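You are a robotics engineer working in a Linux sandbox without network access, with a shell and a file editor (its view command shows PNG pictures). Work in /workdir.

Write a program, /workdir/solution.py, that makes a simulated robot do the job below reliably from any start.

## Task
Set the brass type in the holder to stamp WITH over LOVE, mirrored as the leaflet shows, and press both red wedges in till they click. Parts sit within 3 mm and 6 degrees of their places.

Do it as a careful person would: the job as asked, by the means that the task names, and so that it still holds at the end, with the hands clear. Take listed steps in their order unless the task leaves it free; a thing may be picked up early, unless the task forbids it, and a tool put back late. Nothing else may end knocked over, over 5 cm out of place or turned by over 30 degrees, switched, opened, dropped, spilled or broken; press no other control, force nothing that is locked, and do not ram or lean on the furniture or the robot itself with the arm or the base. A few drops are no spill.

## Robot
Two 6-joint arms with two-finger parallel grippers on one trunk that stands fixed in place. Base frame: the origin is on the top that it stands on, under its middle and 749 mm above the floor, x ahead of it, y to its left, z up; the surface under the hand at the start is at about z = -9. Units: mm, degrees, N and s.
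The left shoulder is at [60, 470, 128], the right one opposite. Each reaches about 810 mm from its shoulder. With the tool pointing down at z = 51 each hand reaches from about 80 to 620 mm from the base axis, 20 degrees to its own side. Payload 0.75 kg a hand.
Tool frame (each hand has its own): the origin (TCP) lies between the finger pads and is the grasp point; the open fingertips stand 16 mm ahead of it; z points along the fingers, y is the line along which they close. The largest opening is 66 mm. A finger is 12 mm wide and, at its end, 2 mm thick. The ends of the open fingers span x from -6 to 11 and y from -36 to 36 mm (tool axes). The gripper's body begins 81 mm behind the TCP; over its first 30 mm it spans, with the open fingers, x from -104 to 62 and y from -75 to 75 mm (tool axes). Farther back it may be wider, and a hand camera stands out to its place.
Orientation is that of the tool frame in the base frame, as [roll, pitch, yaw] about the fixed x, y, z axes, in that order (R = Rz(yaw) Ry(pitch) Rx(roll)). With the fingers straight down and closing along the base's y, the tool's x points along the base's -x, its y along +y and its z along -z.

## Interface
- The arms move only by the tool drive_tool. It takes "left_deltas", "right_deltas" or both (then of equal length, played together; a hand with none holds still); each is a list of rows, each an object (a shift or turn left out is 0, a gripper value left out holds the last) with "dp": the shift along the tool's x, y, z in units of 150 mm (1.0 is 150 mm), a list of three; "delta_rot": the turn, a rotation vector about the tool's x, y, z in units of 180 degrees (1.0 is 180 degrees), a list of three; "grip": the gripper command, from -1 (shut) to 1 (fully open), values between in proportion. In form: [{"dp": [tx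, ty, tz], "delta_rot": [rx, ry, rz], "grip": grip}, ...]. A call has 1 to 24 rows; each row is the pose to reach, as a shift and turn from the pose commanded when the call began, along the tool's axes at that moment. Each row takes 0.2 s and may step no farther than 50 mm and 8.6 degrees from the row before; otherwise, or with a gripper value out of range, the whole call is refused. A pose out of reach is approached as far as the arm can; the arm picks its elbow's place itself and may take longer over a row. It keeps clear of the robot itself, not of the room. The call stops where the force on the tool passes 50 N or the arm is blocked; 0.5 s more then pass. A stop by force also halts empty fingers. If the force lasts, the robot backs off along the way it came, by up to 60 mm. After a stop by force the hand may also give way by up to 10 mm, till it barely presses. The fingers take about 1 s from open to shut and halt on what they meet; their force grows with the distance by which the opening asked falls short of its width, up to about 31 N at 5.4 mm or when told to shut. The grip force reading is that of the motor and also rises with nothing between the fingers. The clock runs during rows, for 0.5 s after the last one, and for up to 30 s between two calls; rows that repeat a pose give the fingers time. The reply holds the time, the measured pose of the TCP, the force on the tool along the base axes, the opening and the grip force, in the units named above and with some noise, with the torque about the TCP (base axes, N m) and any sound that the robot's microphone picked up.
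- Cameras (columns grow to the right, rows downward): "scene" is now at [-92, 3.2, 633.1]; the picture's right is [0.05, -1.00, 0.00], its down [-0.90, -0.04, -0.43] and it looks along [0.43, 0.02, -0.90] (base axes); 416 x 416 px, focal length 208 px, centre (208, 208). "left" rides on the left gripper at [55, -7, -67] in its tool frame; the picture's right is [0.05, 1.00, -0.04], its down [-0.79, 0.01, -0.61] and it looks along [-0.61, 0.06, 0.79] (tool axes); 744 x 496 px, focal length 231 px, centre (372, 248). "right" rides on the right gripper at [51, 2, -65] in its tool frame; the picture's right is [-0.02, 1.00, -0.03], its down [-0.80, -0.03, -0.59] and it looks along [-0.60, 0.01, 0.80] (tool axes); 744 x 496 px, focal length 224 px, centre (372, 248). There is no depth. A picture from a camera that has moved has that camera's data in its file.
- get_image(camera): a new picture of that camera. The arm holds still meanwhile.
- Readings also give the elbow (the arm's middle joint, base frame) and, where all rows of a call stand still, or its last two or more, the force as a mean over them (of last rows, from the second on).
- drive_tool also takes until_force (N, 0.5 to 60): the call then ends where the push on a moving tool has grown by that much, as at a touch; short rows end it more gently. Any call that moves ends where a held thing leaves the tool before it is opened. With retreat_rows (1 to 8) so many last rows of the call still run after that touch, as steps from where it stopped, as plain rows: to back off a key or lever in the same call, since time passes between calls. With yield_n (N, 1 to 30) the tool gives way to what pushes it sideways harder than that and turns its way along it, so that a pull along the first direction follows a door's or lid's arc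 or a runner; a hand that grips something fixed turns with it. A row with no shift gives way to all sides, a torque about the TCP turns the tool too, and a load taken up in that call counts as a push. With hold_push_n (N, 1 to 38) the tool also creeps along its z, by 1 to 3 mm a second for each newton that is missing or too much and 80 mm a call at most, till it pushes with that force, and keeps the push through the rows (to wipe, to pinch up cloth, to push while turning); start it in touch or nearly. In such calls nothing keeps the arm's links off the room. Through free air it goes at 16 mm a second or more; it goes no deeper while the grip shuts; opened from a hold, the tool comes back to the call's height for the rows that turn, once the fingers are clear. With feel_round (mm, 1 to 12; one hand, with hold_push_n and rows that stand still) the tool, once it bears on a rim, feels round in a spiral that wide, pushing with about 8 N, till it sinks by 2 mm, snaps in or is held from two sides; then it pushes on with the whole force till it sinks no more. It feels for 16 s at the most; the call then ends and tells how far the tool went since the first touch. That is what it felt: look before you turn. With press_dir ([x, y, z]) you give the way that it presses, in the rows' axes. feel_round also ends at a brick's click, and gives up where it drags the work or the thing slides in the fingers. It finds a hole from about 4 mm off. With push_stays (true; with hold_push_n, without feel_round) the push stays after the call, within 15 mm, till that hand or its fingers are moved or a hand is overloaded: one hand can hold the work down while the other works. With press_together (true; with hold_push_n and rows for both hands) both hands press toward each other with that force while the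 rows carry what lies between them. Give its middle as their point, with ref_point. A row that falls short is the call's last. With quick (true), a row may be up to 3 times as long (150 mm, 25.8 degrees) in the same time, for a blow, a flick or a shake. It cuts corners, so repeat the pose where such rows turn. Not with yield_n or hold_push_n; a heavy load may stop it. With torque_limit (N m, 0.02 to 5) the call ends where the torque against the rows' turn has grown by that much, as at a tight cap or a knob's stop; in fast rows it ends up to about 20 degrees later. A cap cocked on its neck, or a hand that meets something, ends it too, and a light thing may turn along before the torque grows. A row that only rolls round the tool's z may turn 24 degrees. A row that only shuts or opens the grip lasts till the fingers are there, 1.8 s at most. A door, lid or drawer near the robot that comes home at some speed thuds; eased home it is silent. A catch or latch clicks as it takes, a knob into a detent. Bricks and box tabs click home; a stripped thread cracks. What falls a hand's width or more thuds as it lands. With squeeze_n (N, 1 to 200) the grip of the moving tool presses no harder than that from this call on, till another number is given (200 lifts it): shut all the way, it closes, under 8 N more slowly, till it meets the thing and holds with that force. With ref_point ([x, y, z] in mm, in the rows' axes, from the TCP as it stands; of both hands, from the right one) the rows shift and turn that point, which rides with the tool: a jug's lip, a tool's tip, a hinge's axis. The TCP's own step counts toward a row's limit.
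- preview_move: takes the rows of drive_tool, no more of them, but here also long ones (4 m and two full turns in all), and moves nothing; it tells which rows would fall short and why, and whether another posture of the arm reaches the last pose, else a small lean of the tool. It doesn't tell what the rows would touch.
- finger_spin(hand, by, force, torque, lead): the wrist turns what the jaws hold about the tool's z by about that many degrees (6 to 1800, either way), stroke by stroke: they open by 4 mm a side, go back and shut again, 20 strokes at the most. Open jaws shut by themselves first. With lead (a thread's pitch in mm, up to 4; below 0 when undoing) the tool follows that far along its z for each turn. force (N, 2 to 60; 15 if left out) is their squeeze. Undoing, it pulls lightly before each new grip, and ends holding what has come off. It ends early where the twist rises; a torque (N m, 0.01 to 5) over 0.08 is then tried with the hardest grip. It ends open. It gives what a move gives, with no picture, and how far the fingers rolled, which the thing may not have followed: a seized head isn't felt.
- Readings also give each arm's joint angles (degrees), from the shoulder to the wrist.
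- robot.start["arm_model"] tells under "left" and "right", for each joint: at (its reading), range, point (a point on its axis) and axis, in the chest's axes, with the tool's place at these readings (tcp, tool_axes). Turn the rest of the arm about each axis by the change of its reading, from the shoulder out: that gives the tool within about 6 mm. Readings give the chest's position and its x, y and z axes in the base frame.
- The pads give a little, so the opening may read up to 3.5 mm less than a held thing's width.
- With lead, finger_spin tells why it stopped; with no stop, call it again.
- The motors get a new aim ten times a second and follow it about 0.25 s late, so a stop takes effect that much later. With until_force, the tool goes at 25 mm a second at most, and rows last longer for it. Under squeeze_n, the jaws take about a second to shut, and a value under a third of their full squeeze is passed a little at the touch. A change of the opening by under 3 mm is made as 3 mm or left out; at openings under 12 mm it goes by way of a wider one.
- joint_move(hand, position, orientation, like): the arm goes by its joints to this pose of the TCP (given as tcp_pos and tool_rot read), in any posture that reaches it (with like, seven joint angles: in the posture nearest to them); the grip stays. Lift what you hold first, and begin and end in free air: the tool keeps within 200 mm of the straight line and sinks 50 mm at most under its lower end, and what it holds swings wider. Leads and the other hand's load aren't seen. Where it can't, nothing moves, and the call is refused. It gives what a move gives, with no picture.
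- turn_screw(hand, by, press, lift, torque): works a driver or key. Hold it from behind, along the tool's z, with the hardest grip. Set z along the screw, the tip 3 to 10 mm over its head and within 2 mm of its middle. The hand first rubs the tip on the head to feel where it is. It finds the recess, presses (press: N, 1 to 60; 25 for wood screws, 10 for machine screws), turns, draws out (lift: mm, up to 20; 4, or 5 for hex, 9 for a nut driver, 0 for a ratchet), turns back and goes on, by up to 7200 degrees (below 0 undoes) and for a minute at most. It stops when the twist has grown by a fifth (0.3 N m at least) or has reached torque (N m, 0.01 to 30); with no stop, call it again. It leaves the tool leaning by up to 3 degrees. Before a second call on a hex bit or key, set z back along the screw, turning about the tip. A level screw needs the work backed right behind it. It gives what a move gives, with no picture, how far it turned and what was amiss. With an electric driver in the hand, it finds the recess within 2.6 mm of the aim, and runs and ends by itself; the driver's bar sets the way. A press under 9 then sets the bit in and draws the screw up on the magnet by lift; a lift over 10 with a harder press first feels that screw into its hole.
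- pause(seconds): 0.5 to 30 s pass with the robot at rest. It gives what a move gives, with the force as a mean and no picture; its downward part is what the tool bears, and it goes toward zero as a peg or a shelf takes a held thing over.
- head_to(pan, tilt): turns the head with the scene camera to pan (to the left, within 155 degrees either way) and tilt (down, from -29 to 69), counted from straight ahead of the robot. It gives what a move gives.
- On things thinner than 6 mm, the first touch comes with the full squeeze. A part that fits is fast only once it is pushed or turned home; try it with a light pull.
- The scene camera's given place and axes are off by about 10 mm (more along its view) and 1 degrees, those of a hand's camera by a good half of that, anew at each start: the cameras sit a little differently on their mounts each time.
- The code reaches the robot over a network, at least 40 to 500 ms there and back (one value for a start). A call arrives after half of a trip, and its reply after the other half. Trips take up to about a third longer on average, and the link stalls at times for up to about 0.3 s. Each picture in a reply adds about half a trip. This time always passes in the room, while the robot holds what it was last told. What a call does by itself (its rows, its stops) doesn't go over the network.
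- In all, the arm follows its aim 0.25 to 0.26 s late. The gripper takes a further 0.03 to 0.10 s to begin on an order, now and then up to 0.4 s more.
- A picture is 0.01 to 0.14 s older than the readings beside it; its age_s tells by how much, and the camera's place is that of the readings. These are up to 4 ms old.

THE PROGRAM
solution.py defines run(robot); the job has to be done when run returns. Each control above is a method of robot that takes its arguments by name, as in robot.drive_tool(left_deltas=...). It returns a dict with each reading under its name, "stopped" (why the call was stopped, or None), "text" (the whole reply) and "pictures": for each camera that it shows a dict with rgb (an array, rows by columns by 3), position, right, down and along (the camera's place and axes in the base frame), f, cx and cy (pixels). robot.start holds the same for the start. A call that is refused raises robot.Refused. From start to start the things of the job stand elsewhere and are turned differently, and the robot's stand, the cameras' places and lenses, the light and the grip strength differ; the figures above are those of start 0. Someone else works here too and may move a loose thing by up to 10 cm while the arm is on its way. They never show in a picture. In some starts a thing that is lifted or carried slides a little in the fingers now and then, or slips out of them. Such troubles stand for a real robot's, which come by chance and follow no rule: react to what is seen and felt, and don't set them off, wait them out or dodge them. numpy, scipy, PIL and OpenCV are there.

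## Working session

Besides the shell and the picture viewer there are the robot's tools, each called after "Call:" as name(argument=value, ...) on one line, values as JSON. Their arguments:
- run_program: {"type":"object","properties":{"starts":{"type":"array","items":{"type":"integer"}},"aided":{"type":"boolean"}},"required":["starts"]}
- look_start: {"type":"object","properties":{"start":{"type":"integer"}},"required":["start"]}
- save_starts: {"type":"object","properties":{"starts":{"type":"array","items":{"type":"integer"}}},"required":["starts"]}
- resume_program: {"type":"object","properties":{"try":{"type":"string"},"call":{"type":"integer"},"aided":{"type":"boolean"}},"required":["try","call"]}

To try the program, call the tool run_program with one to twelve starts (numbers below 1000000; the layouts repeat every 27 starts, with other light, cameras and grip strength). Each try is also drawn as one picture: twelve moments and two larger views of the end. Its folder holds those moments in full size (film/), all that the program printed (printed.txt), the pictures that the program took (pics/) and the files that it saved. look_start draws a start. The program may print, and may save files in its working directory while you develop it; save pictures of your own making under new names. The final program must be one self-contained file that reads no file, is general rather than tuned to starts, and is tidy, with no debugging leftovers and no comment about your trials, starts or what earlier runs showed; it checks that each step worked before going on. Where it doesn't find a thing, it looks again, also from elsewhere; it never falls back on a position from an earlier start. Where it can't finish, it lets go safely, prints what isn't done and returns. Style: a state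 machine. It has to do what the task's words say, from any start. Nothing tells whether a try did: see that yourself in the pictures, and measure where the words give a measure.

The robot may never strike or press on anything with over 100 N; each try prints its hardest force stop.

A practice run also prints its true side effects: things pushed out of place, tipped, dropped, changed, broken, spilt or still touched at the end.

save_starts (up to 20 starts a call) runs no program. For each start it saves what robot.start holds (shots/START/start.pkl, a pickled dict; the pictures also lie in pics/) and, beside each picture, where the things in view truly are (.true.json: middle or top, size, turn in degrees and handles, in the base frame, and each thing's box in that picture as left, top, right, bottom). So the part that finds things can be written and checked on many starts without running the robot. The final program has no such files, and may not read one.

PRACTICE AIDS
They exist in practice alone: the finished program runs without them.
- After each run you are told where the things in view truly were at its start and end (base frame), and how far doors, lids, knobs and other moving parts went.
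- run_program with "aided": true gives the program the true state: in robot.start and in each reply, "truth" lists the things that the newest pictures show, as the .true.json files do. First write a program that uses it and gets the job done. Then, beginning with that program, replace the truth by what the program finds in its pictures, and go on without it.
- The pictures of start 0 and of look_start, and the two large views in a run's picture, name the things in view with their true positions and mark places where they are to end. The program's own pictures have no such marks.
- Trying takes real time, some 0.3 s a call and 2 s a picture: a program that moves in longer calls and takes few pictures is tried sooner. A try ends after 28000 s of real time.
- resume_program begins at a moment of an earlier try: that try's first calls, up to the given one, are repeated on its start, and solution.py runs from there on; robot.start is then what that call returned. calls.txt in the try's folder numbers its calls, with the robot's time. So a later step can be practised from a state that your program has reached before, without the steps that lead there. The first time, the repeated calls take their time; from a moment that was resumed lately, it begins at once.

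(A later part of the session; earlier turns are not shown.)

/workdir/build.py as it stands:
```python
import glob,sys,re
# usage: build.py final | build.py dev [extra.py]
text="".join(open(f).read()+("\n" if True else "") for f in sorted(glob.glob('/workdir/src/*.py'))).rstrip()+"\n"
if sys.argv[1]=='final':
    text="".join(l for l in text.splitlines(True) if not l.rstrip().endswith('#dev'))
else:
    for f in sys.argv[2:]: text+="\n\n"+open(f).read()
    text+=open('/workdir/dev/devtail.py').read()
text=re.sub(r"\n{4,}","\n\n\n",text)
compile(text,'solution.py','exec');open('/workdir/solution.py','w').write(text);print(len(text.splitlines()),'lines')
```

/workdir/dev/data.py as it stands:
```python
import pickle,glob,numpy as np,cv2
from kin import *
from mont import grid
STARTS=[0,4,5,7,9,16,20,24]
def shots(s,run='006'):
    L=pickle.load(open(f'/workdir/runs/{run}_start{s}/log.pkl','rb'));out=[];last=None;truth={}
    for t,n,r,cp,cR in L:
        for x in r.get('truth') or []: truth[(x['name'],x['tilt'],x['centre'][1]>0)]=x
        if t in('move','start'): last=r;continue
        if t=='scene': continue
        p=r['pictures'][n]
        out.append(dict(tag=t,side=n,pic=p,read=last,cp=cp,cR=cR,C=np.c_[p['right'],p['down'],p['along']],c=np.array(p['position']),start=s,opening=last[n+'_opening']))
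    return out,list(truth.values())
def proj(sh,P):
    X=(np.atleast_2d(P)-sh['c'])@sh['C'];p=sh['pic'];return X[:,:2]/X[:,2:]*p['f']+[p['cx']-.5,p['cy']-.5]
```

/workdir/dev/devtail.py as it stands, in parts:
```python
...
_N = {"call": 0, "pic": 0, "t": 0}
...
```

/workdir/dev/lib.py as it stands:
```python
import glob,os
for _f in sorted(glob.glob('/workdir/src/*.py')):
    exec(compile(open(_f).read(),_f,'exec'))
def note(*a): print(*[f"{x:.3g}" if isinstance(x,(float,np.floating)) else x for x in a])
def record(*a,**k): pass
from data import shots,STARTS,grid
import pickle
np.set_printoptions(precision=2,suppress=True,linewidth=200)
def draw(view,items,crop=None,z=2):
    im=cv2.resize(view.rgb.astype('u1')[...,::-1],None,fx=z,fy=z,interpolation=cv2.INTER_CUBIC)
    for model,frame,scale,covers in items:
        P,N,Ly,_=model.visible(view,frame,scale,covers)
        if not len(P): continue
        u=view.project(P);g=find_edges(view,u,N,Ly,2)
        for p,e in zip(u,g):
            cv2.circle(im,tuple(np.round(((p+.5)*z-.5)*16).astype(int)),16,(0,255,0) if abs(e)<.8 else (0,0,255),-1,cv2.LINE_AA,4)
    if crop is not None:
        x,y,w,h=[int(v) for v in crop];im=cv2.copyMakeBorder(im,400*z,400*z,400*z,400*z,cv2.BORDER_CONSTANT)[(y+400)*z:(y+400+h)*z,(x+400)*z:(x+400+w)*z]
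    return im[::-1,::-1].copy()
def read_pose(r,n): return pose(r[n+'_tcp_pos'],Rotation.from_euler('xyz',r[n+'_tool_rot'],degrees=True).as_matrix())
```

Call:
run_program(starts=[116,117,118,119,120,121,122,123])

```text
start 116: the program ran to its end; ended at 628 s after 332 calls; force stops 0; side effects: none; picture: runs/034_start116/film.png
truly, at the start (base frame, mm): letter w type middle [255.0, 245.0, 12.0], turned 119.0 degrees; letter i type middle [304.0, -259.0, 12.0], turned 46.0 degrees; letter t type middle [254.0, -131.0, 12.0], turned -98.0 degrees; letter h type middle [205.0, 168.0, 12.0], turned -88.0 degrees; letter l type middle [227.0, -231.0, 12.0], turned 26.0 degrees; letter o type middle [206.0, 314.0, 12.0], turned 95.0 degrees; letter v type middle [207.0, -296.0, 12.0], turned 167.0 degrees; letter e type middle [289.0, -329.0, 12.0], turned -80.0 degrees; locking wedge middle [375.0, -34.0, 3.0], turned 174.0 degrees; locking wedge middle [283.0, 338.0, 11.0], turned 64.0 degrees; type setting leaflet middle [551.0, 27.0, 131.0], turned -96.0 degrees; letter n type middle [287.0, 189.0, 11.0], turned -82.0 degrees; letter f type middle [340.0, -166.0, 12.0], turned -102.0 degrees; wooden type tray middle [283.0, -229.0, -1.0], turned -102.0 degrees; glue bottle middle [463.0, -445.0, 81.0], turned 137.0 degrees; framed proof middle [501.0, -335.0, 43.0], turned -61.0 degrees
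truly, at the end (base frame, mm): letter w type middle [310.0, -28.0, 19.0], turned -97.0 degrees; letter i type middle [313.0, -6.0, 19.0], turned 83.0 degrees; letter t type middle [315.0, 10.0, 19.0], turned -97.0 degrees; letter h type middle [317.0, 33.0, 19.0], turned -97.0 degrees; letter l type middle [260.0, -28.0, 19.0], turned -97.0 degrees; letter o type middle [263.0, -6.0, 19.0], turned 83.0 degrees; letter v type middle [265.0, 19.0, 19.0], turned -97.0 degrees; letter e type middle [269.0, 41.0, 19.0], turned -97.0 degrees; locking wedge middle [271.0, 60.0, 19.0], turned 83.0 degrees; locking wedge middle [320.0, 54.0, 19.0], turned 83.0 degrees; glue remover bottle middle [445.0, 456.0, 107.0], turned -31.0 degrees; glue bottle middle [463.0, -445.0, 81.0], turned 137.0 degrees; wooden type tray middle [236.0, 257.0, -1.0], turned -82.0 degrees; letter a type middle [194.0, 251.0, 12.0], turned -82.0 degrees; framed proof middle [501.0, -335.0, 43.0], turned -61.0 degrees; wooden type tray middle [283.0, -229.0, -1.0], turned -102.0 degrees
[332 p113 628s] cpu 29.6

start 117: the program ran to its end; ended at 685 s after 341 calls; force stops 0; side effects: none; picture: runs/034_start117/film.png
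truly, at the start (base frame, mm): letter w type middle [426.0, 351.0, 9.0], turned -172.0 degrees; letter i type middle [266.0, -262.0, 9.0], turned 131.0 degrees; letter t type middle [333.0, 259.0, 9.0], turned -137.0 degrees; letter h type middle [367.0, 450.0, 9.0], turned -14.0 degrees; letter l type middle [268.0, -317.0, 9.0], turned -179.0 degrees; letter o type middle [182.0, -309.0, 9.0], turned 18.0 degrees; letter v type middle [185.0, -179.0, 9.0], turned -56.0 degrees; letter e type middle [169.0, -260.0, 9.0], turned 167.0 degrees; locking wedge middle [149.0, 192.0, 1.0], turned -56.0 degrees; locking wedge middle [447.0, 421.0, 8.0], turned -39.0 degrees; letter f type middle [282.0, -163.0, 10.0], turned -92.0 degrees; letter n type middle [448.0, 264.0, 10.0], turned -95.0 degrees; wooden type tray middle [233.0, -242.0, -2.0], turned -92.0 degrees; letter a type middle [363.0, 352.0, 9.0], turned -95.0 degrees; type setting leaflet middle [607.0, 65.0, 127.0], turned -94.0 degrees; wooden type tray middle [409.0, 348.0, -2.0], turned -95.0 degrees
truly, at the end (base frame, mm): letter w type middle [370.0, 11.0, 15.0], turned -95.0 degrees; letter i type middle [372.0, 31.0, 15.0], turned -95.0 degrees; letter t type middle [373.0, 46.0, 15.0], turned -95.0 degrees; letter h type middle [375.0, 66.0, 15.0], turned -95.0 degrees; letter l type middle [324.0, 10.0, 15.0], turned -95.0 degrees; letter o type middle [326.0, 29.0, 15.0], turned -95.0 degrees; letter v type middle [328.0, 52.0, 15.0], turned -95.0 degrees; letter e type middle [330.0, 72.0, 15.0], turned -95.0 degrees; locking wedge middle [331.0, 89.0, 15.0], turned 84.0 degrees; locking wedge middle [376.0, 85.0, 15.0], turned -93.0 degrees; letter a type middle [363.0, 352.0, 9.0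], turned -95.0 degrees; wooden type tray middle [409.0, 348.0, -2.0], turned -95.0 degrees; wooden type tray middle [233.0, -242.0, -2.0], turned -92.0 degrees; letter n type middle [448.0, 264.0, 10.0], turned -95.0 degrees; letter f type middle [282.0, -163.0, 10.0], turned -92.0 degrees
PICK: the left hand has no clear path
[341 p119 685s] cpu 30.1

start 118: the program ran to its end; ended at 685 s after 372 calls; force stops 0; side effects: none; picture: runs/034_start118/film.png
truly, at the start (base frame, mm): letter w type middle [326.0, 386.0, 15.0], turned 146.0 degrees; letter i type middle [307.0, -208.0, 15.0], turned 66.0 degrees; letter t type middle [259.0, 421.0, 15.0], turned -105.0 degrees; letter h type middle [201.0, -133.0, 15.0], turned -2.0 degrees; letter l type middle [303.0, 445.0, 15.0], turned 140.0 degrees; letter o type middle [255.0, 306.0, 15.0], turned 107.0 degrees; letter v type middle [186.0, -280.0, 15.0], turned 109.0 degrees; letter e type middle [210.0, -221.0, 15.0], turned 84.0 degrees; locking wedge middle [155.0, 171.0, 6.0], turned -62.0 degrees; locking wedge middle [301.0, -292.0, 14.0], turned 109.0 degrees; glue remover bottle middle [442.0, -292.0, 111.0], turned -43.0 degrees; glue bottle middle [463.0, 375.0, 85.0], turned -13.0 degrees; letter n type middle [335.0, 302.0, 15.0], turned -88.0 degrees; letter a type middle [248.0, 372.0, 14.0], turned -88.0 degrees; wooden type tray middle [290.0, 373.0, 3.0], turned -88.0 degrees; framed proof middle [596.0, -240.0, 46.0], turned -93.0 degrees
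truly, at the end (base frame, mm): letter w type middle [347.0, 64.0, 22.0], turned -84.0 degrees; letter i type middle [345.0, 86.0, 22.0], turned 96.0 degrees; letter t type middle [344.0, 102.0, 22.0], turned -84.0 degrees; letter h type middle [341.0, 124.0, 22.0], turned 96.0 degrees; letter l type middle [299.0, 54.0, 22.0], turned -84.0 degrees; letter o type middle [297.0, 75.0, 22.0], turned 96.0 degrees; letter v type middle [294.0, 100.0, 22.0], turned -84.0 degrees; letter e type middle [292.0, 121.0, 22.0], turned -84.0 degrees; locking wedge middle [291.0, 140.0, 22.0], turned 96.0 degrees; locking wedge middle [339.0, 144.0, 22.0], turned 95.0 degrees; glue bottle middle [463.0, 375.0, 85.0], turned -13.0 degrees; letter a type middle [249.0, 372.0, 14.0], turned -88.0 degrees; wooden type tray middle [290.0, 373.0, 3.0], turned -88.0 degrees; glue remover bottle middle [442.0, -292.0, 111.0], turned -43.0 degrees; letter n type middle [335.0, 302.0, 15.0], turned -88.0 degrees; wooden type tray middle [250.0, -210.0, 3.0], turned -90.0 degrees
INSERT: the left hand has no clear path
[372 p127 685s] cpu 30.3

start 119: the program ran to its end; ended at 640 s after 357 calls; force stops 0; side effects: none; picture: runs/034_start119/film.png
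truly, at the start (base frame, mm): letter w type middle [376.0, 338.0, 7.0], turned 39.0 degrees; letter i type middle [313.0, -225.0, 7.0], turned 4.0 degrees; letter t type middle [352.0, 417.0, 7.0], turned 69.0 degrees; letter h type middle [230.0, -140.0, 7.0], turned 2.0 degrees; letter l type middle [288.0, 265.0, 7.0], turned 127.0 degrees; letter o type middle [252.0, 409.0, 7.0], turned -72.0 degrees; letter v type middle [235.0, -256.0, 7.0], turned 168.0 degrees; letter e type middle [240.0, -194.0, 7.0], turned -108.0 degrees; locking wedge middle [501.0, 127.0, -1.0], turned 73.0 degrees; locking wedge middle [315.0, -285.0, 6.0], turned -65.0 degrees; letter f type middle [323.0, -131.0, 6.0], turned -92.0 degrees; wooden type tray middle [275.0, -202.0, -5.0], turned -92.0 degrees; type setting leaflet middle [626.0, -11.0, 130.0], turned -96.0 degrees; letter a type middle [279.0, 336.0, 7.0], turned -76.0 degrees; letter n type middle [384.0, 289.0, 7.0], turned -76.0 degrees; wooden type tray middle [323.0, 348.0, -5.0], turned -76.0 degrees
truly, at the end (base frame, mm): letter w type middle [387.0, -4.0, 15.0], turned -96.0 degrees; letter i type middle [388.0, 19.0, 15.0], turned -96.0 degrees; letter t type middle [390.0, 35.0, 15.0], turned -96.0 degrees; letter h type middle [393.0, 58.0, 15.0], turned 84.0 degrees; letter l type middle [335.0, -4.0, 15.0], turned -96.0 degrees; letter o type middle [338.0, 18.0, 15.0], turned -96.0 degrees; letter v type middle [340.0, 44.0, 15.0], turned -96.0 degrees; letter e type middle [343.0, 66.0, 15.0], turned -96.0 degrees; locking wedge middle [345.0, 85.0, 14.0], turned 84.0 degrees; locking wedge middle [396.0, 80.0, 14.0], turned -98.0 degrees; letter a type middle [279.0, 336.0, 7.0], turned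 -76.0 degrees; wooden type tray middle [323.0, 348.0, -5.0], turned -76.0 degrees; letter n type middle [384.0, 289.0, 7.0], turned -76.0 degrees; wooden type tray middle [275.0, -201.0, -5.0], turned -92.0 degrees; letter f type middle [323.0, -131.0, 6.0], turned -92.0 degrees; framed proof middle [620.0, -403.0, 37.0], turned -84.0 degrees
PICK: the right arm was stopped: stopped in row 6 (right hand): the held thing left the tool; the commanded pose is now the measured one
[357 p118 640s] cpu 29

start 120: the program ran to its end; ended at 800 s after 404 calls; force stops 0; side effects: none; picture: runs/034_start120/film.png
truly, at the start (base frame, mm): letter w type middle [327.0, 328.0, 11.0], turned -69.0 degrees; letter i type middle [364.0, -249.0, 11.0], turned -164.0 degrees; letter t type middle [378.0, -320.0, 11.0], turned -78.0 degrees; letter h type middle [223.0, 411.0, 11.0], turned 156.0 degrees; letter l type middle [337.0, 420.0, 11.0], turned 23.0 degrees; letter o type middle [329.0, -329.0, 11.0], turned -113.0 degrees; letter v type middle [295.0, -179.0, 11.0], turned 102.0 degrees; letter e type middle [258.0, 273.0, 11.0], turned -80.0 degrees; locking wedge middle [156.0, 24.0, 2.0], turned -9.0 degrees; locking wedge middle [286.0, -257.0, 10.0], turned -105.0 degrees; letter n type middle [321.0, 272.0, 11.0], turned -88.0 degrees; glue bottle middle [207.0, 154.0, 80.0], turned 67.0 degrees; letter f type middle [372.0, -159.0, 10.0], turned -84.0 degrees; wooden type tray middle [276.0, 349.0, -1.0], turned -88.0 degrees; letter a type middle [235.0, 347.0, 11.0], turned -88.0 degrees; wooden type tray middle [338.0, -241.0, -1.0], turned -84.0 degrees
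truly, at the end (base frame, mm): letter w type middle [381.0, 14.0, 17.0], turned -84.0 degrees; letter i type middle [379.0, 34.0, 17.0], turned 96.0 degrees; letter t type middle [377.0, 50.0, 17.0], turned -84.0 degrees; letter h type middle [375.0, 70.0, 17.0], turned 96.0 degrees; letter l type middle [336.0, 4.0, 17.0], turned -84.0 degrees; letter o type middle [333.0, 24.0, 17.0], turned 96.0 degrees; letter v type middle [330.0, 47.0, 17.0], turned -84.0 degrees; letter e type middle [328.0, 68.0, 17.0], turned -84.0 degrees; locking wedge middle [327.0, 85.0, 16.0], turned -83.0 degrees; locking wedge middle [373.0, 90.0, 16.0], turned -83.0 degrees; letter a type middle [235.0, 347.0, 11.0], turned -88.0 degrees; wooden type tray middle [276.0, 349.0, -1.0], turned -88.0 degrees; letter n type middle [321.0, 272.0, 11.0], turned -88.0 degrees; wooden type tray middle [338.0, -241.0, -1.0], turned -84.0 degrees; glue bottle middle [207.0, 154.0, 80.0], turned 67.0 degrees; letter f type middle [372.0, -159.0, 10.0], turned -84.0 degrees
[404 p138 800s] cpu 38.8

start 121: the program ran to its end; ended at 710 s after 372 calls; force stops 0; side effects: none; picture: runs/034_start121/film.png
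truly, at the start (base frame, mm): letter w type middle [297.0, 279.0, 14.0], turned -144.0 degrees; letter i type middle [106.0, -225.0, 14.0], turned -41.0 degrees; letter t type middle [190.0, 278.0, 14.0], turned -10.0 degrees; letter h type middle [219.0, 400.0, 14.0], turned 128.0 degrees; letter l type middle [309.0, 345.0, 14.0], turned -125.0 degrees; letter o type middle [43.0, -171.0, 14.0], turned -51.0 degrees; letter v type middle [77.0, -308.0, 14.0], turned 163.0 degrees; letter e type middle [40.0, -228.0, 14.0], turned -54.0 degrees; locking wedge middle [328.0, 42.0, 5.0], turned -49.0 degrees; locking wedge middle [160.0, -282.0, 13.0], turned -110.0 degrees; glue remover bottle middle [457.0, 495.0, 109.0], turned -31.0 degrees; type setting leaflet middle [482.0, 61.0, 123.0], turned -91.0 degrees; letter n type middle [283.0, 235.0, 14.0], turned -103.0 degrees; letter f type middle [122.0, -146.0, 12.0], turned -81.0 degrees; wooden type tray middle [257.0, 314.0, 1.0], turned -103.0 degrees; letter a type middle [214.0, 324.0, 12.0], turned -103.0 degrees
truly, at the end (base frame, mm): letter w type middle [240.0, 26.0, 21.0], turned -91.0 degrees; letter i type middle [241.0, 48.0, 21.0], turned 89.0 degrees; letter t type middle [242.0, 65.0, 21.0], turned -91.0 degrees; letter h type middle [242.0, 88.0, 21.0], turned 89.0 degrees; letter l type middle [190.0, 21.0, 21.0], turned -91.0 degrees; letter o type middle [190.0, 43.0, 21.0], turned -91.0 degrees; letter v type middle [191.0, 68.0, 21.0], turned -91.0 degrees; letter e type middle [191.0, 91.0, 21.0], turned -91.0 degrees; locking wedge middle [191.0, 111.0, 21.0], turned 88.0 degrees; locking wedge middle [242.0, 110.0, 21.0], turned 88.0 degrees; glue remover bottle middle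 [457.0, 495.0, 109.0], turned -31.0 degrees; letter a type middle [214.0, 324.0, 12.0], turned -103.0 degrees; wooden type tray middle [257.0, 314.0, 1.0], turned -103.0 degrees; framed proof middle [435.0, -310.0, 44.0], turned -106.0 degrees; letter n type middle [283.0, 235.0, 14.0], turned -103.0 degrees; wooden type tray middle [90.0, -223.0, 1.0], turned -81.0 degrees
[372 p127 710s] cpu 32.3

start 122: the program ran to its end; ended at 1370 s after 615 calls; force stops 0; side effects: none; picture: runs/034_start122/film.png
truly, at the start (base frame, mm): letter w type middle [340.0, 358.0, 14.0], turned -16.0 degrees; letter i type middle [344.0, -267.0, 14.0], turned -177.0 degrees; letter t type middle [303.0, 401.0, 14.0], turned -157.0 degrees; letter h type middle [294.0, -329.0, 14.0], turned -116.0 degrees; letter l type middle [273.0, -288.0, 14.0], turned -69.0 degrees; letter o type middle [263.0, -179.0, 14.0], turned 174.0 degrees; letter v type middle [227.0, 379.0, 14.0], turned 145.0 degrees; letter e type middle [278.0, 235.0, 14.0], turned -166.0 degrees; locking wedge middle [376.0, 25.0, 6.0], turned -83.0 degrees; locking wedge middle [380.0, -305.0, 13.0], turned -150.0 degrees; letter f type middle [332.0, -177.0, 14.0], turned -72.0 degrees; letter a type middle [263.0, 318.0, 14.0], turned -77.0 degrees; wooden type tray middle [303.0, 328.0, 2.0], turned -77.0 degrees; glue bottle middle [153.0, 205.0, 84.0], turned -128.0 degrees; glue bottle middle [405.0, 560.0, 84.0], turned 78.0 degrees; letter n type middle [362.0, 264.0, 15.0], turned -77.0 degrees
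truly, at the end (base frame, mm): letter w type middle [325.0, 14.0, 22.0], turned -87.0 degrees; letter i type middle [325.0, 35.0, 22.0], turned -87.0 degrees; letter t type middle [324.0, 51.0, 22.0], turned -87.0 degrees; letter h type middle [323.0, 73.0, 22.0], turned 93.0 degrees; letter l type middle [277.0, 6.0, 22.0], turned -87.0 degrees; letter o type middle [276.0, 27.0, 22.0], turned -87.0 degrees; letter v type middle [275.0, 52.0, 22.0], turned -87.0 degrees; letter e type middle [275.0, 73.0, 22.0], turned -87.0 degrees; locking wedge middle [273.0, 92.0, 21.0], turned -87.0 degrees; locking wedge middle [322.0, 94.0, 21.0], turned 93.0 degrees; glue bottle middle [405.0, 560.0, 84.0], turned 78.0 degrees; glue remover bottle middle [515.0, 457.0, 110.0], turned -101.0 degrees; letter a type middle [263.0, 318.0, 14.0], turned -77.0 degrees; wooden type tray middle [304.0, 328.0, 2.0], turned -77.0 degrees; letter n type middle [362.0, 264.0, 15.0], turned -77.0 degrees; wooden type tray middle [322.0, -257.0, 2.0], turned -76.0 degrees
INSERT: the right arm was stopped: stopped in row 5 (right hand): the held thing left the tool; the commanded pose is now the measured one
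INSERT: the right arm was stopped: stopped in row 11 (right hand): the held thing left the tool; the commanded pose is now the measured one
PICK: the fingers didn't close on the I
PICK: the fingers didn't get round the I
PICK: the fingers didn't get round the I
PICK: the fingers didn't get round the I
PICK: the fingers didn't get round the I
PICK: the fingers didn't get round the I
PICK: the fingers didn't close on the I
[615 p222 1370s] cpu 77.9

start 123: the program ran to its end; ended at 686 s after 333 calls; force stops 0; side effects: none; picture: runs/034_start123/film.png
truly, at the start (base frame, mm): letter w type middle [335.0, 302.0, 10.0], turned -154.0 degrees; letter i type middle [378.0, -285.0, 10.0], turned 148.0 degrees; letter t type middle [283.0, -191.0, 10.0], turned -24.0 degrees; letter h type middle [262.0, 365.0, 10.0], turned 134.0 degrees; letter l type middle [324.0, 346.0, 10.0], turned -51.0 degrees; letter o type middle [260.0, 205.0, 10.0], turned -160.0 degrees; letter v type middle [290.0, -364.0, 10.0], turned 170.0 degrees; letter e type middle [299.0, -282.0, 10.0], turned -162.0 degrees; locking wedge middle [364.0, 17.0, 1.0], turned -157.0 degrees; locking wedge middle [367.0, -366.0, 9.0], turned 99.0 degrees; letter n type middle [325.0, 214.0, 11.0], turned -95.0 degrees; letter f type middle [367.0, -206.0, 11.0], turned -88.0 degrees; letter a type middle [245.0, 294.0, 11.0], turned -95.0 degrees; glue bottle middle [150.0, -220.0, 80.0], turned -131.0 degrees; wooden type tray middle [288.0, 291.0, -1.0], turned -95.0 degrees; type setting leaflet middle [555.0, 8.0, 122.0], turned -90.0 degrees
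truly, at the end (base frame, mm): letter w type middle [316.0, -16.0, 16.0], turned -91.0 degrees; letter i type middle [316.0, 4.0, 16.0], turned 89.0 degrees; letter t type middle [316.0, 19.0, 16.0], turned -91.0 degrees; letter h type middle [317.0, 40.0, 16.0], turned 89.0 degrees; letter l type middle [270.0, -20.0, 16.0], turned -91.0 degrees; letter o type middle [271.0, 0.0, 16.0], turned 89.0 degrees; letter v type middle [272.0, 22.0, 16.0], turned -91.0 degrees; letter e type middle [272.0, 43.0, 16.0], turned -92.0 degrees; locking wedge middle [272.0, 60.0, 15.0], turned 88.0 degrees; locking wedge middle [317.0, 59.0, 15.0], turned -93.0 degrees; letter a type middle [245.0, 294.0, 11.0], turned -95.0 degrees; wooden type tray middle [288.0, 291.0, -1.0], turned -95.0 degrees; wooden type tray middle [326.0, -281.0, -1.0], turned -88.0 degrees; glue bottle middle [150.0, -220.0, 80.0], turned -131.0 degrees; letter n type middle [325.0, 214.0, 11.0], turned -95.0 degrees; framed proof middle [517.0, -329.0, 44.0], turned -91.0 degrees
[333 p119 686s] cpu 33.3
```

```bash
cd /workdir && python3 dev/verdict.py 034 | grep -v "shift at release"; for s in 117 118; do grep -B8 -A14 "no clear path" runs/034_start$s/notes.txt | cut -c1-200 | grep -v -E "calibration|holder 0|found"; echo; done
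```

```text
034_start116 OK  [332 p113 628s] cpu 29.6 snaps 2 ['20.0', '32.8'] picks 11 search 0
034_start117 OK  [341 p119 685s] cpu 30.1 snaps 2 ['32.1', '27.0'] picks 12 search 0
     [298 p108 590s] SETBACK the left hand has no clear path
034_start118 OK  [372 p127 685s] cpu 30.3 snaps 2 ['21.6', '29.6'] picks 13 search 0
     [325 p114 597s] SETBACK the left hand has no clear path
034_start119 OK  [357 p118 640s] cpu 29 snaps 2 ['29.8', '28.3'] picks 12 search 1
     [125 p45 245s] SETBACK the right arm was stopped: stopped in row 6 (right hand): the held thing left the tool; the commanded pose is now the measured one
034_start120 OK  [404 p138 800s] cpu 38.8 snaps 2 ['17.9', '30.3'] picks 14 search 1
034_start121 OK  [372 p127 710s] cpu 32.3 snaps 2 ['31.2', '19.7'] picks 13 search 0
034_start122 OK  [615 p222 1370s] cpu 77.9 snaps 2 ['10.1'] picks 23 search 2
     [79 p29 182s] SETBACK the right arm was stopped: stopped in row 5 (right hand): the held thing left the tool; the commanded pose is now the measured one
     [96 p35 217s] SETBACK the right arm was stopped: stopped in row 11 (right hand): the held thing left the tool; the commanded pose is now the measured one
     [122 p45 282s] SETBACK the fingers didn't close on the I
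     [144 p54 345s] SETBACK the fingers didn't get round the I
     [165 p63 396s] SETBACK the fingers didn't get round the I
     [186 p72 443s] SETBACK the fingers didn't get round the I
     [208 p81 506s] SETBACK the fingers didn't get round the I
     [230 p90 560s] SETBACK the fingers didn't get round the I
     [253 p99 619s] SETBACK the fingers didn't close on the I
034_start123 OK  [333 p119 686s] cpu 33.3 snaps 2 ['8.7', '9.1'] picks 11 search 0
[285 p102 558s] STATE CHOOSE
[285 p102 558s] STATE INSPECT
[287 p103 562s] STATE EXAMINE
[298 p108 590s] examined 5 0.869 [148.59 192.21 0.33] [-0.56 0.83 -0. ]
[298 p108 590s] STATE PLAN
[298 p108 590s] plan wedge left costs 1.47 2.29 0 grasp z [-0.71 0. -0.71] to [331.11 89.04 7.17] [0. 0. 1.]
[298 p108 590s] STATE PICK
[298 p108 590s] path left 44.8 57.9
[298 p108 590s] SETBACK the left hand has no clear path
[298 p108 590s] STATE RECOVER
[299 p108 596s] STATE CHOOSE
[299 p108 596s] STATE INSPECT
[301 p109 599s] STATE PLAN
[301 p109 599s] plan wedge left costs 1.32 1.83 0 grasp z [ 0.64 -0. -0.77] to [331.11 89.04 7.17] [0. 0. 1.]
[301 p109 599s] STATE PICK
[301 p109 599s] path left 29.9 57.9
[304 p110 609s] track 0.983 [ 0.89 -1.9 -1.18 -1.97 -1.37 -0.14] ground -8.34
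[306 p111 612s] track 0.98 [ 0.01 0.48 0.68 -0.31 -0.38 0.34] ground -7.82
[308 p112 614s] track 0.943 [ 0.19 0.35 0.51 -1. -0.86 0.95] ground -7.8
[308 p112 614s] at grasp [ 1.03 -0.17 1.45 0.62 1.5 0.77] 31.8
[309 p112 616s] closed 22.4 23.4 27.3
[311 p113 618s] in hand wedge 0.853 [ 0.3 0.1 -0.2 0.2 0.4 -0.4] 0.853 [ 0.3 0.1 -0.2 0.2 0.4 -0.4]

[318 p111 589s] track 0.985 [ 0.76 -0.82 -0.7 -0.95 -0.38 -0.47] ground -4.05
[320 p112 591s] track 0.982 [ 0.11 -0.05 0.49 -0.03 -0.18 0.06] ground -3.56
[322 p113 593s] track 0.96 [ 0.06 0.6 0.2 0.19 -0.02 0.81] ground -3.3
[322 p113 593s] at grasp [-0.55 0.58 -0.01 0.91 -0.32 0.52] 34.9
[323 p113 595s] closed 24.4 25.4 22.5
[325 p114 597s] in hand wedge 0.857 [ 0.1 0.1 -0. -0.2 -0.2 0.1] 0.857 [ 0.1 0.1 -0. -0.2 -0.2 0.1]
[325 p114 597s] STATE INSERT
[325 p114 597s] path left 144 122
[325 p114 597s] SETBACK the left hand has no clear path
[325 p114 597s] STATE RECOVER
[326 p114 600s] STATE PUT_DOWN
[328 p115 604s] in hand wedge 0.872 [ 0.1 0.1 -0.2 0.1 0.2 -0.3] 0.872 [ 0.1 0.1 -0.2 0.1 0.2 -0.3]
[331 p115 610s] STATE CHOOSE
[331 p115 610s] STATE INSPECT
[333 p116 615s] STATE PLAN
[333 p116 615s] plan wedge left costs 1.21 1.9 0 grasp z [-0.64 0. -0.77] to [287.84 140.4 12.11] [0. 0. 1.]
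[333 p116 615s] STATE PICK
[335 p117 620s] track 0.984 [ 1.77 0.54 -0.77 -0.57 -1.43 -0.53] ground -4.1
[337 p118 622s] track 0.971 [-0.03 -0.02 0.3 0.08 -0.14 0.4 ] ground -3.87
[339 p119 625s] track 0.965 [-0.6 -0.18 0.52 -0.1 -0.62 -0.54] ground -3.56
```

```bash
cd /workdir && awk '/left the tool/{f=1} f' runs/034_start122/notes.txt | cut -c1-190 | grep -v -E "calibration|holder 0|found [A-HJ-Z]|STATE (CHOOSE|RECOVER|PLAN)" | head -150
```

```text
[79 p29 182s] REPLY drive_tool stopped in row 5 (right hand): the held thing left the tool; the commanded pose is now the measured one | ["right joints allow a turn about the tool's z of: [4
[79 p29 182s] SETBACK the right arm was stopped: stopped in row 5 (right hand): the held thing left the tool; the commanded pose is now the measured one
[80 p29 184s] STATE SEARCH
[81 p29 185s] sync right [-0.02 0.93 0.43 0.01 0.02 0.01] None
[83 p30 189s] found I 0.964 [ 341.35 -200.88 12.02] 0.0805 [ 0. -0.01 1. ] 94.2
[83 p30 189s] found wedge 0.922 [ 380.84 -313.24 9.83] 1.6 [0.87 0.5 0. ] -51
[83 p30 189s] stray [ 723.72 -342.15 16.64]
[83 p30 189s] STATE INSPECT
[85 p31 195s] found I 0.971 [ 341.06 -201.23 12.32] 0.431 [0. 0. 1.] 93.7
[85 p31 195s] plan I right costs 0.1 0.347 0 grasp z [ 0. 0. -1.] to [326.22 31.22 11.74] [0. 0. 1.]
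[85 p31 195s] STATE PICK
[85 p31 195s] path right 0.351 66.8
[88 p32 204s] track 0.958 [ 0.04 0.99 -1.06 1.54 -0.11 -0.01] ground 0.439
[90 p33 207s] track 0.963 [ 0.24 -0.01 -0.46 0.05 0.06 0.02] ground -0.0188
[92 p34 209s] track 0.945 [-0.21 -0.18 0.48 -1. -0.02 -0.14] ground 0.566
[92 p34 209s] at grasp [-0.01 -0.3 0.2 -0.08 0.98 -0.19] 34.6
[93 p34 211s] closed 24.2 25.2 33.2
[95 p35 214s] in hand I 0.91 [-0.5 -0.1 -1.1 0. -0.3 0.2] 0.91 [-0.5 -0.1 -1.1 0. -0.3 0.2]
[95 p35 214s] STATE INSERT
[96 p35 217s] REPLY drive_tool stopped in row 11 (right hand): the held thing left the tool; the commanded pose is now the measured one | ["right joints allow a turn about the tool's z of: [
[96 p35 217s] SETBACK the right arm was stopped: stopped in row 11 (right hand): the held thing left the tool; the commanded pose is now the measured one
[97 p35 219s] STATE SEARCH
[98 p35 220s] sync right [-0.02 1.08 0.48 0.06 -0.17 -0.02] None
[100 p36 224s] stray [ 335.96 -109.86 16.64]
[100 p36 224s] STATE INSPECT
[102 p37 230s] STATE EXAMINE
[115 p42 266s] examined 5 0.748 [ 341.52 -109.82 3.98] [0.95 0.31 0.02]
[115 p42 266s] plan I right costs 0.131 0.0117 6.43 grasp z [ 1. -0. -0.] to [ 155.5 -148.43 2.69] [-0.87 -0.5 0. ]
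[115 p42 266s] STATE PICK
[117 p43 275s] track 0.583 [ 1.27 0.71 0.39 -0.45 -2.44 -0.52] ground -2.17
[119 p44 278s] track 0.51 [ 0.98 -0.6 1.55 -0.8 -1.53 0.8 ] ground -0.881
[121 p45 280s] track 0.545 [ 0.46 -0.28 -0.12 -2.57 3.45 0.73] ground -1.3
[121 p45 280s] at grasp [-0.91 -0.08 -2.26 1.11 4.09 1.14] 34.6
[122 p45 282s] closed 0 25.2 26
[122 p45 282s] SETBACK the fingers didn't close on the I
[123 p45 285s] STATE INSPECT
[123 p45 285s] path right 0.34 62.3
[126 p46 296s] STATE EXAMINE
[126 p46 296s] path right 0.341 62.5
[138 p51 331s] examined 5 0.77 [ 342.46 -117.54 2.84] [-0.96 -0.28 0.02]
[138 p51 331s] plan I right costs 0.45 0.974 2.52 grasp z [ 0.77 0. -0.64] to [205.24 -34.36 -3.36] [0. 0. 1.]
[138 p51 331s] STATE PICK
[140 p52 340s] track 0.645 [-0.02 -0.03 -0.24 0.33 1.95 0.82] ground -4.12
[142 p53 342s] track 0.598 [ 0.12 0.2 -1.42 0.81 0.18 0.11] ground -5.72
[143 p53 345s] surprise right [-0.48 2.06 6.35 0.11 -0.52 0.06]
[144 p54 345s] track 0.647 [ 0.98 0.85 -1.9 0.34 -1.55 -1.23] ground -7.6
[144 p54 345s] at grasp [ 4.95 -1.87 -7.2 0.77 -1. -0.92] 35.2
[144 p54 345s] SETBACK the fingers didn't get round the I
[145 p54 348s] STATE INSPECT
[146 p54 349s] sync right [ 0.02 0.84 0.39 0.35 0.09 -0.2 ] None
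[148 p55 353s] STATE EXAMINE
[159 p60 382s] examined 5 0.741 [ 342.19 -115.72 3.04] [-0.96 -0.28 0.02]
[159 p60 382s] plan I right costs 1.94 0.974 2.52 grasp z [ 0.77 0. -0.64] to [205.24 -34.36 -3.36] [0. 0. 1.]
[159 p60 382s] STATE PICK
[161 p61 391s] track 0.638 [ 0.33 -0.62 -0.81 0.93 1.9 -0.51] ground -4.35
[163 p62 393s] track 0.606 [ 0.05 0.35 -1.13 1.06 0.15 0.48] ground -5.71
[164 p62 396s] surprise right [-0.52 2.57 6.5 0.08 -0.51 0.33]
[165 p63 396s] track 0.658 [ 0.73 0.8 -1.46 0.39 -1.45 -1.28] ground -7.17
[165 p63 396s] at grasp [ 4.83 -1.93 -6.81 0.88 -1.1 -1.22] 35.2
[165 p63 396s] SETBACK the fingers didn't get round the I
[166 p63 399s] STATE INSPECT
[167 p63 400s] sync right [ 0.06 0.88 0.38 0.27 0.16 -0.05] None
[169 p64 403s] STATE EXAMINE
[180 p69 430s] examined 5 0.722 [ 343.57 -113.24 3.39] [0.96 0.27 0.03]
[180 p69 430s] plan I right costs 0.224 0.11 6.43 grasp z [ 0.94 -0. 0.34] to [ 155.5 -148.43 2.69] [-0.87 -0.5 0. ]
[180 p69 430s] STATE PICK
[182 p70 438s] track 0.85 [ 0.49 -0.54 4.66 0.18 0.22 -0.58] ground 1.08
[184 p71 440s] track 0.811 [ 0.41 0.11 -1.39 0.4 -0.07 -0.28] ground -0.38
[186 p72 443s] track 0.62 [-1.09 0.27 -4.86 0.45 0.17 -0.15] ground -5.34
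[186 p72 443s] at grasp [ 2.46 0.44 -4.16 -0.72 -0.12 -0.27] 34.6
[186 p72 443s] SETBACK the fingers didn't get round the I
[187 p72 446s] STATE INSPECT
[187 p72 446s] path right 0.342 61.6
[190 p73 456s] STATE EXAMINE
[190 p73 456s] path right 0.349 61.6
[202 p78 492s] examined 5 0.722 [ 342.31 -113.98 2.32] [-0.97 -0.25 0.04]
[202 p78 492s] plan I right costs 0.759 0.548 2.86 grasp z [ 0.71 -0. -0.71] to [ 145.24 -154.36 -3.36] [0. 0. 1.]
[202 p78 492s] STATE PICK
[204 p79 501s] track 0.925 [-0.72 0.08 0.85 -1.26 -1.79 -0.01] ground -3.34
[206 p80 504s] track 0.916 [ 0.3 0.33 -0.04 -0.1 -0.33 0.05] ground -3.41
[207 p80 506s] surprise right [-2.9 2.5 4.89 0.06 -0.53 0.65]
[208 p81 506s] track 0.903 [-0.08 0.32 -0.17 -0.04 -0.07 -0.07] ground -3.59
[208 p81 506s] at grasp [-2.2 2.68 -5.11 -0.52 -0.46 -0.57] 35
[208 p81 506s] SETBACK the fingers didn't get round the I
[209 p81 509s] STATE INSPECT
[210 p81 510s] sync right [ 0.05 0.86 0.41 0.32 -0.01 -0.06] None
[212 p82 515s] STATE EXAMINE
[223 p87 544s] examined 5 0.709 [ 342.02 -113.08 2.55] [-0.97 -0.26 0.03]
[223 p87 544s] plan I right costs 2.28 0.548 2.86 grasp z [ 0.71 -0. -0.71] to [ 145.24 -154.36 -3.36] [0. 0. 1.]
[223 p87 544s] STATE PICK
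[226 p88 555s] track 0.93 [-0.15 -0.37 0.55 -0.3 -0.99 -0.58] ground -3.29
[228 p89 557s] track 0.915 [ 0.08 0.18 0.05 0.05 -0.12 0.09] ground -3.23
[229 p89 560s] surprise right [-1.68 2.44 4.56 0.21 -0.5 0.67]
[230 p90 560s] track 0.893 [ 0.16 0.29 -0.41 0.04 0.03 -0.24] ground -3.63
[230 p90 560s] at grasp [-3. 2.52 -4.38 -0.6 -0.54 -0.67] 35.3
[230 p90 560s] SETBACK the fingers didn't get round the I
[231 p90 563s] STATE INSPECT
[232 p90 564s] sync right [ 0.01 0.84 0.41 0.32 -0.03 -0.11] None
[235 p91 571s] STATE EXAMINE
[246 p96 599s] examined 5 0.741 [ 342.15 -112.61 2.72] [-0.97 -0.25 0.02]
[246 p96 599s] plan I right costs 0.127 0.00925 6.41 grasp z [ 1. 0. -0.09] to [ 205.24 -126.21 2.69] [0. 1. 0.]
[246 p96 599s] STATE PICK
[248 p97 607s] track 0.88 [ 0.1 -1.1 1.43 0.65 -0.24 -0.18] ground -2.52
[250 p98 610s] track 0.865 [ 0.03 0.26 -0.24 0.62 -0.56 -0.06] ground -2.86
[252 p99 612s] track 0.855 [ 0.13 0.01 -0.44 -0.08 0.07 -0.1 ] ground -3.29
[252 p99 612s] at grasp [ 0.98 1.72 -0.38 -0.16 0.1 -0.1 ] 34.6
[253 p99 619s] closed 30.5 25.2 33.3
[253 p99 619s] SETBACK the fingers didn't close on the I
[255 p99 623s] STATE INSPECT
[255 p99 623s] path right 0.34 62.7
[258 p100 634s] STATE EXAMINE
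[258 p100 634s] path right 0.341 62.6
[270 p105 669s] examined 5 0.702 [ 341.96 -112.08 1.86] [-0.97 -0.25 0.03]
[270 p105 669s] plan I right costs 0.201 0.231 6.44 grasp z [ 0.94 -0. -0.34] to [ 215.5 -108.43 2.69] [-0.87 -0.5 0. ]
[270 p105 669s] STATE PICK
[272 p106 678s] track 0.806 [-1.49 -0.57 1.93 -0.87 1.18 0.12] ground -2.61
[274 p107 681s] track 0.781 [ 0.26 0.16 -0.29 -0.02 -0.26 0.16] ground -2.92
[276 p108 683s] track 0.792 [ 0.16 0.26 -0.95 0.13 0.73 0. ] ground -3.84
[276 p108 683s] at grasp [ 1.62 -0.99 -2.21 0.57 -0.42 0.06] 34.2
[277 p108 685s] closed 24.1 25.2 32.8
[279 p109 688s] in hand I 0.853 [ 0.2 0. 0.1 -0.6 -1.3 0.5] 0.853 [ 0.2 0. 0.1 -0.6 -1.3 0.5]
[279 p109 688s] STATE PUT_DOWN
[281 p110 692s] in hand I 0.79 [-0.1 -0.1 -0. -0.1 -0.2 0.1] 0.79 [-0.1 -0.1 -0. -0.1 -0.2 0.1]
[283 p110 697s] SETBACK minor: shift at release [ 0.71 -0.84 -1.62]
[285 p110 701s] STATE INSPECT
[287 p111 705s] STATE EXAMINE
[299 p116 740s] examined 5 0.835 [ 205.29 -114.34 3.18] [-0.86 -0.51 0.02]
[299 p116 740s] plan I right costs 3.97 0.442 2.52 grasp z [ 0.64 -0. -0.77] to [205.24 -14.36 -3.36] [0. 0. 1.]
[299 p116 740s] STATE PICK
[301 p117 749s] track 0.943 [-0.26 0.42 0.45 -0.01 -0.62 -0.34] ground -2.64
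[303 p118 752s] track 0.877 [-0.04 -0. -0.17 -0.19 0.48 0.08] ground -2.79
[305 p119 754s] track 0.88 [-0.11 0.15 -0.29 0.21 -0.02 0.04] ground -3.09
[305 p119 754s] at grasp [-0.59 0.45 -1.04 0.27 -0.13 -0.13] 34
[306 p119 757s] closed 24.2 25.2 33.2
[308 p120 759s] in hand I 0.842 [-0.3 0.2 -0.1 -0.1 -0.7 -0.1] 0.842 [-0.3 0.2 -0.1 -0.1 -0.7 -0.1]
[308 p120 759s] STATE PUT_DOWN
[311 p121 766s] in hand I 0.947 [ 0. -0. 0.4 -0.1 0.2 0.1] 0.947 [ 0. -0. 0.4 -0.1 0.2 0.1]
[314 p121 773s] STATE INSPECT
[316 p122 776s] found I 0.959 [205.66 -14.53 8.44] -3.52 [ 0.01 -0.01 1. ] 150
[316 p122 776s] plan I left costs 0.0124 0.00433 0 grasp z [ 0. 0. -1.] to [326.22 31.22 11.74] [0. 0. 1.]
[316 p122 776s] STATE PICK
[318 p122 783s] sync left [ 0. 0.38 0.45 -0.01 0.12 0.02] None
[320 p123 788s] track 0.964 [ 0.24 -0.02 -0.92 -0.19 -0.14 0.12] ground -4.24
[322 p124 791s] track 0.954 [ 0.13 0.1 -0.19 -0.12 -0.39 -0.18] ground -4.42
[324 p125 793s] track 0.936 [-0.25 0.15 0.34 0.39 0.49 0.48] ground -4.16
[324 p125 793s] at grasp [-0.83 0.44 1.08 0.24 -0.61 0.3 ] 34.6
[325 p125 795s] closed 24.2 25.2 32.8
[327 p126 798s] in hand I 0.904 [-0.6 -0. -0.4 0.1 -0.4 0. ] 0.904 [-0.6 -0. -0.4 0.1 -0.4 0. ]
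[327 p126 798s] STATE INSERT
[329 p127 802s] in hand I 0.865 [-0.3 0. 0.1 0.1 -0.6 -0.2] 0.865 [-0.3 0. 0.1 0.1 -0.6 -0.2]
```

```bash
cd /workdir/dev && python3 show.py 034_start122 f37 f39 f45 f54 f72 f81 f90 f99 f108
```

```text
(no output)
```

View /tmp/m.png

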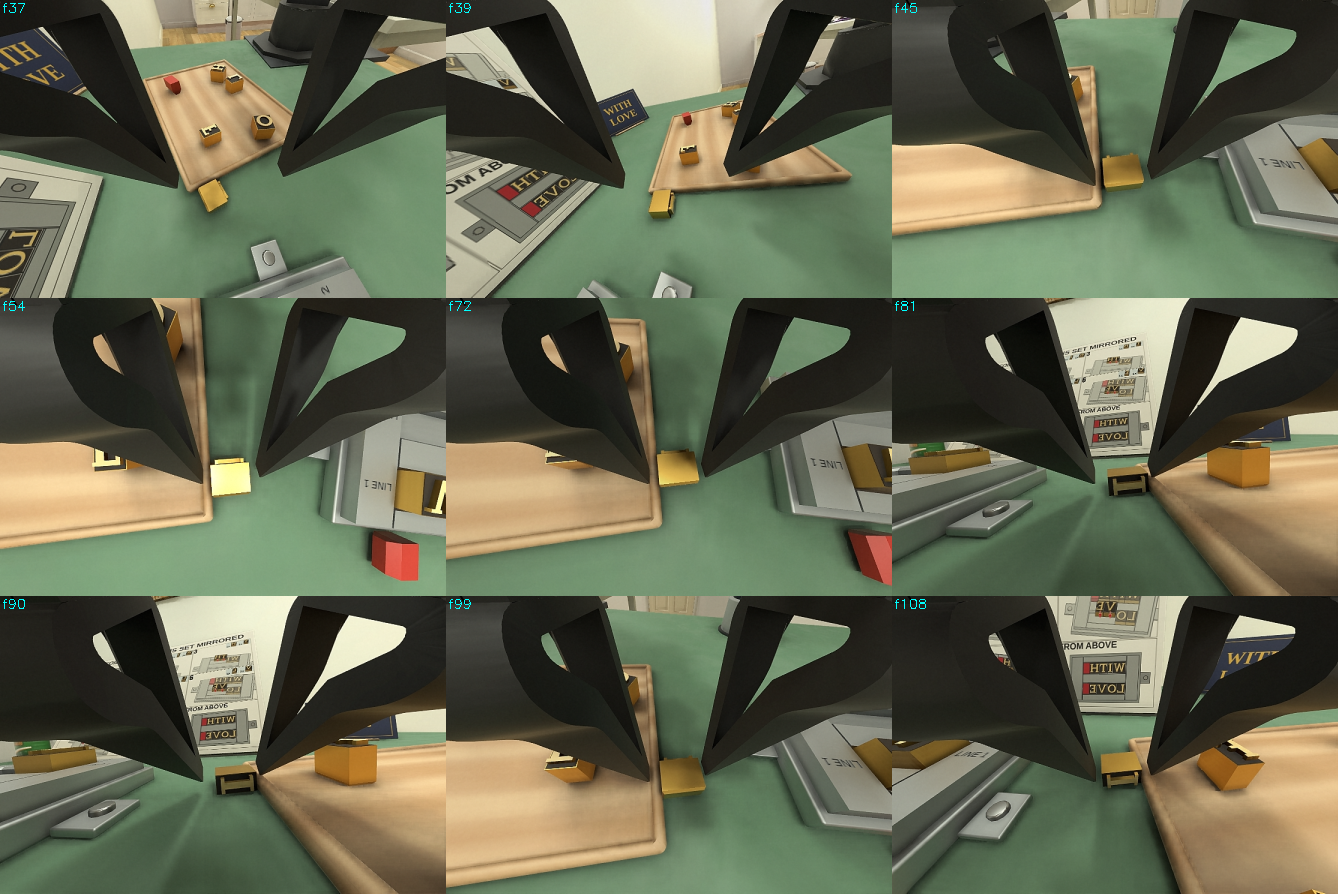

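```bash
cd /workdir/dev && cat replay.py lib.py | head -80; cd ..; grep -h " path " runs/0{22,23,24,25,31,34}_*/notes.txt | awk '{print $6}' | sort -g | tail -30 | tr '\n' ' '; grep " path " runs/0{25,31,34}_*/notes.txt | awk '$6>4'
```

```text
# replays a recorded run through the present solution.py (dev build); writes to /tmp/replay
import sys,pickle,glob,os,cv2,runpy,json,numpy as np
run=f'/workdir/runs/{sys.argv[1]}'
L=[m for m in pickle.load(open(run+'/log.pkl','rb')) if m['kind'] in('call','start')]
pics=[f for f in sorted(glob.glob(run+'/pics/*.png'),key=lambda f:int(os.path.basename(f).split('_')[0])) if not os.path.basename(f).startswith('000')]
class R:
    class Refused(Exception): pass
    start=L.pop(0)['reply'] if L[0]['kind']=='start' else pickle.load(open(f"/workdir/shots/{sys.argv[1].split('start')[1]}/start.pkl",'rb'))
    def __getattr__(s,n):
        def f(**kw):
            m=L.pop(0)
            assert m['name']==n,(m['call'],m['name'],n)
            r=m['reply']
            for c,p in (r.get('pictures') or {}).items(): p['rgb']=cv2.imread(pics[m['pic']-1])[...,::-1]
            return r
        return f
os.makedirs('/tmp/replay',exist_ok=True);os.chdir('/tmp/replay')
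if os.path.islink('pics'): os.remove('pics')
os.symlink(run+'/pics','pics')
runpy.run_path('/workdir/solution.py')['run'](R())
import glob,os
for _f in sorted(glob.glob('/workdir/src/*.py')):
    exec(compile(open(_f).read(),_f,'exec'))
def note(*a): print(*[f"{x:.3g}" if isinstance(x,(float,np.floating)) else x for x in a])
def record(*a,**k): pass
from data import shots,STARTS,grid
import pickle
np.set_printoptions(precision=2,suppress=True,linewidth=200)
def draw(view,items,crop=None,z=2):
    im=cv2.resize(view.rgb.astype('u1')[...,::-1],None,fx=z,fy=z,interpolation=cv2.INTER_CUBIC)
    for model,frame,scale,covers in items:
        P,N,Ly,_=model.visible(view,frame,scale,covers)
        if not len(P): continue
        u=view.project(P);g=find_edges(view,u,N,Ly,2)
        for p,e in zip(u,g):
            cv2.circle(im,tuple(np.round(((p+.5)*z-.5)*16).astype(int)),16,(0,255,0) if abs(e)<.8 else (0,0,255),-1,cv2.LINE_AA,4)
    if crop is not None:
        x,y,w,h=[int(v) for v in crop];im=cv2.copyMakeBorder(im,400*z,400*z,400*z,400*z,cv2.BORDER_CONSTANT)[(y+400)*z:(y+400+h)*z,(x+400)*z:(x+400+w)*z]
    return im[::-1,::-1].copy()
def read_pose(r,n): return pose(r[n+'_tcp_pos'],Rotation.from_euler('xyz',r[n+'_tool_rot'],degrees=True).as_matrix())
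0.898 0.934 0.94 0.948 0.956 0.957 0.973 0.979 1 1.04 1.05 1.14 1.17 1.19 1.31 1.33 1.68 1.73 1.82 1.84 2.33 2.36 2.5 2.79 2.85 3.04 3.11 29.9 44.8 144 runs/034_start117/notes.txt:[298 p108 590s] path left 44.8 57.9
runs/034_start117/notes.txt:[301 p109 599s] path left 29.9 57.9
runs/034_start118/notes.txt:[325 p114 597s] path left 144 122
```

```bash
cd /workdir && cat > dev/x_path.py <<'E'
_plan_path = plan_path
def plan_path(room, arm, goal):
    if _N["call"] in (298, 301, 325):
        _pickle.dump(dict(room={k: v for k, v in room.__dict__.items() if k != "overview"}, side=arm.side, errors=arm.errors, joints=arm.joints, opening=arm.opening, goal=goal), open(f"/tmp/path{_N['call']}_{int(room.table*100)}.pkl", "wb"))
    return _plan_path(room, arm, goal)
E
python3 build.py dev dev/x_path.py && (python3 dev/replay.py 034_start117; python3 dev/replay.py 034_start118); ls /tmp/path*; python3 build.py dev
```

```text
2132 lines
PICK: the left hand has no clear path
[341 p119 685s] cpu 30.6
INSERT: the left hand has no clear path
[372 p127 685s] cpu 29.8
/tmp/path298_-706.pkl
/tmp/path301_-706.pkl
/tmp/path325_-308.pkl
2125 lines
```

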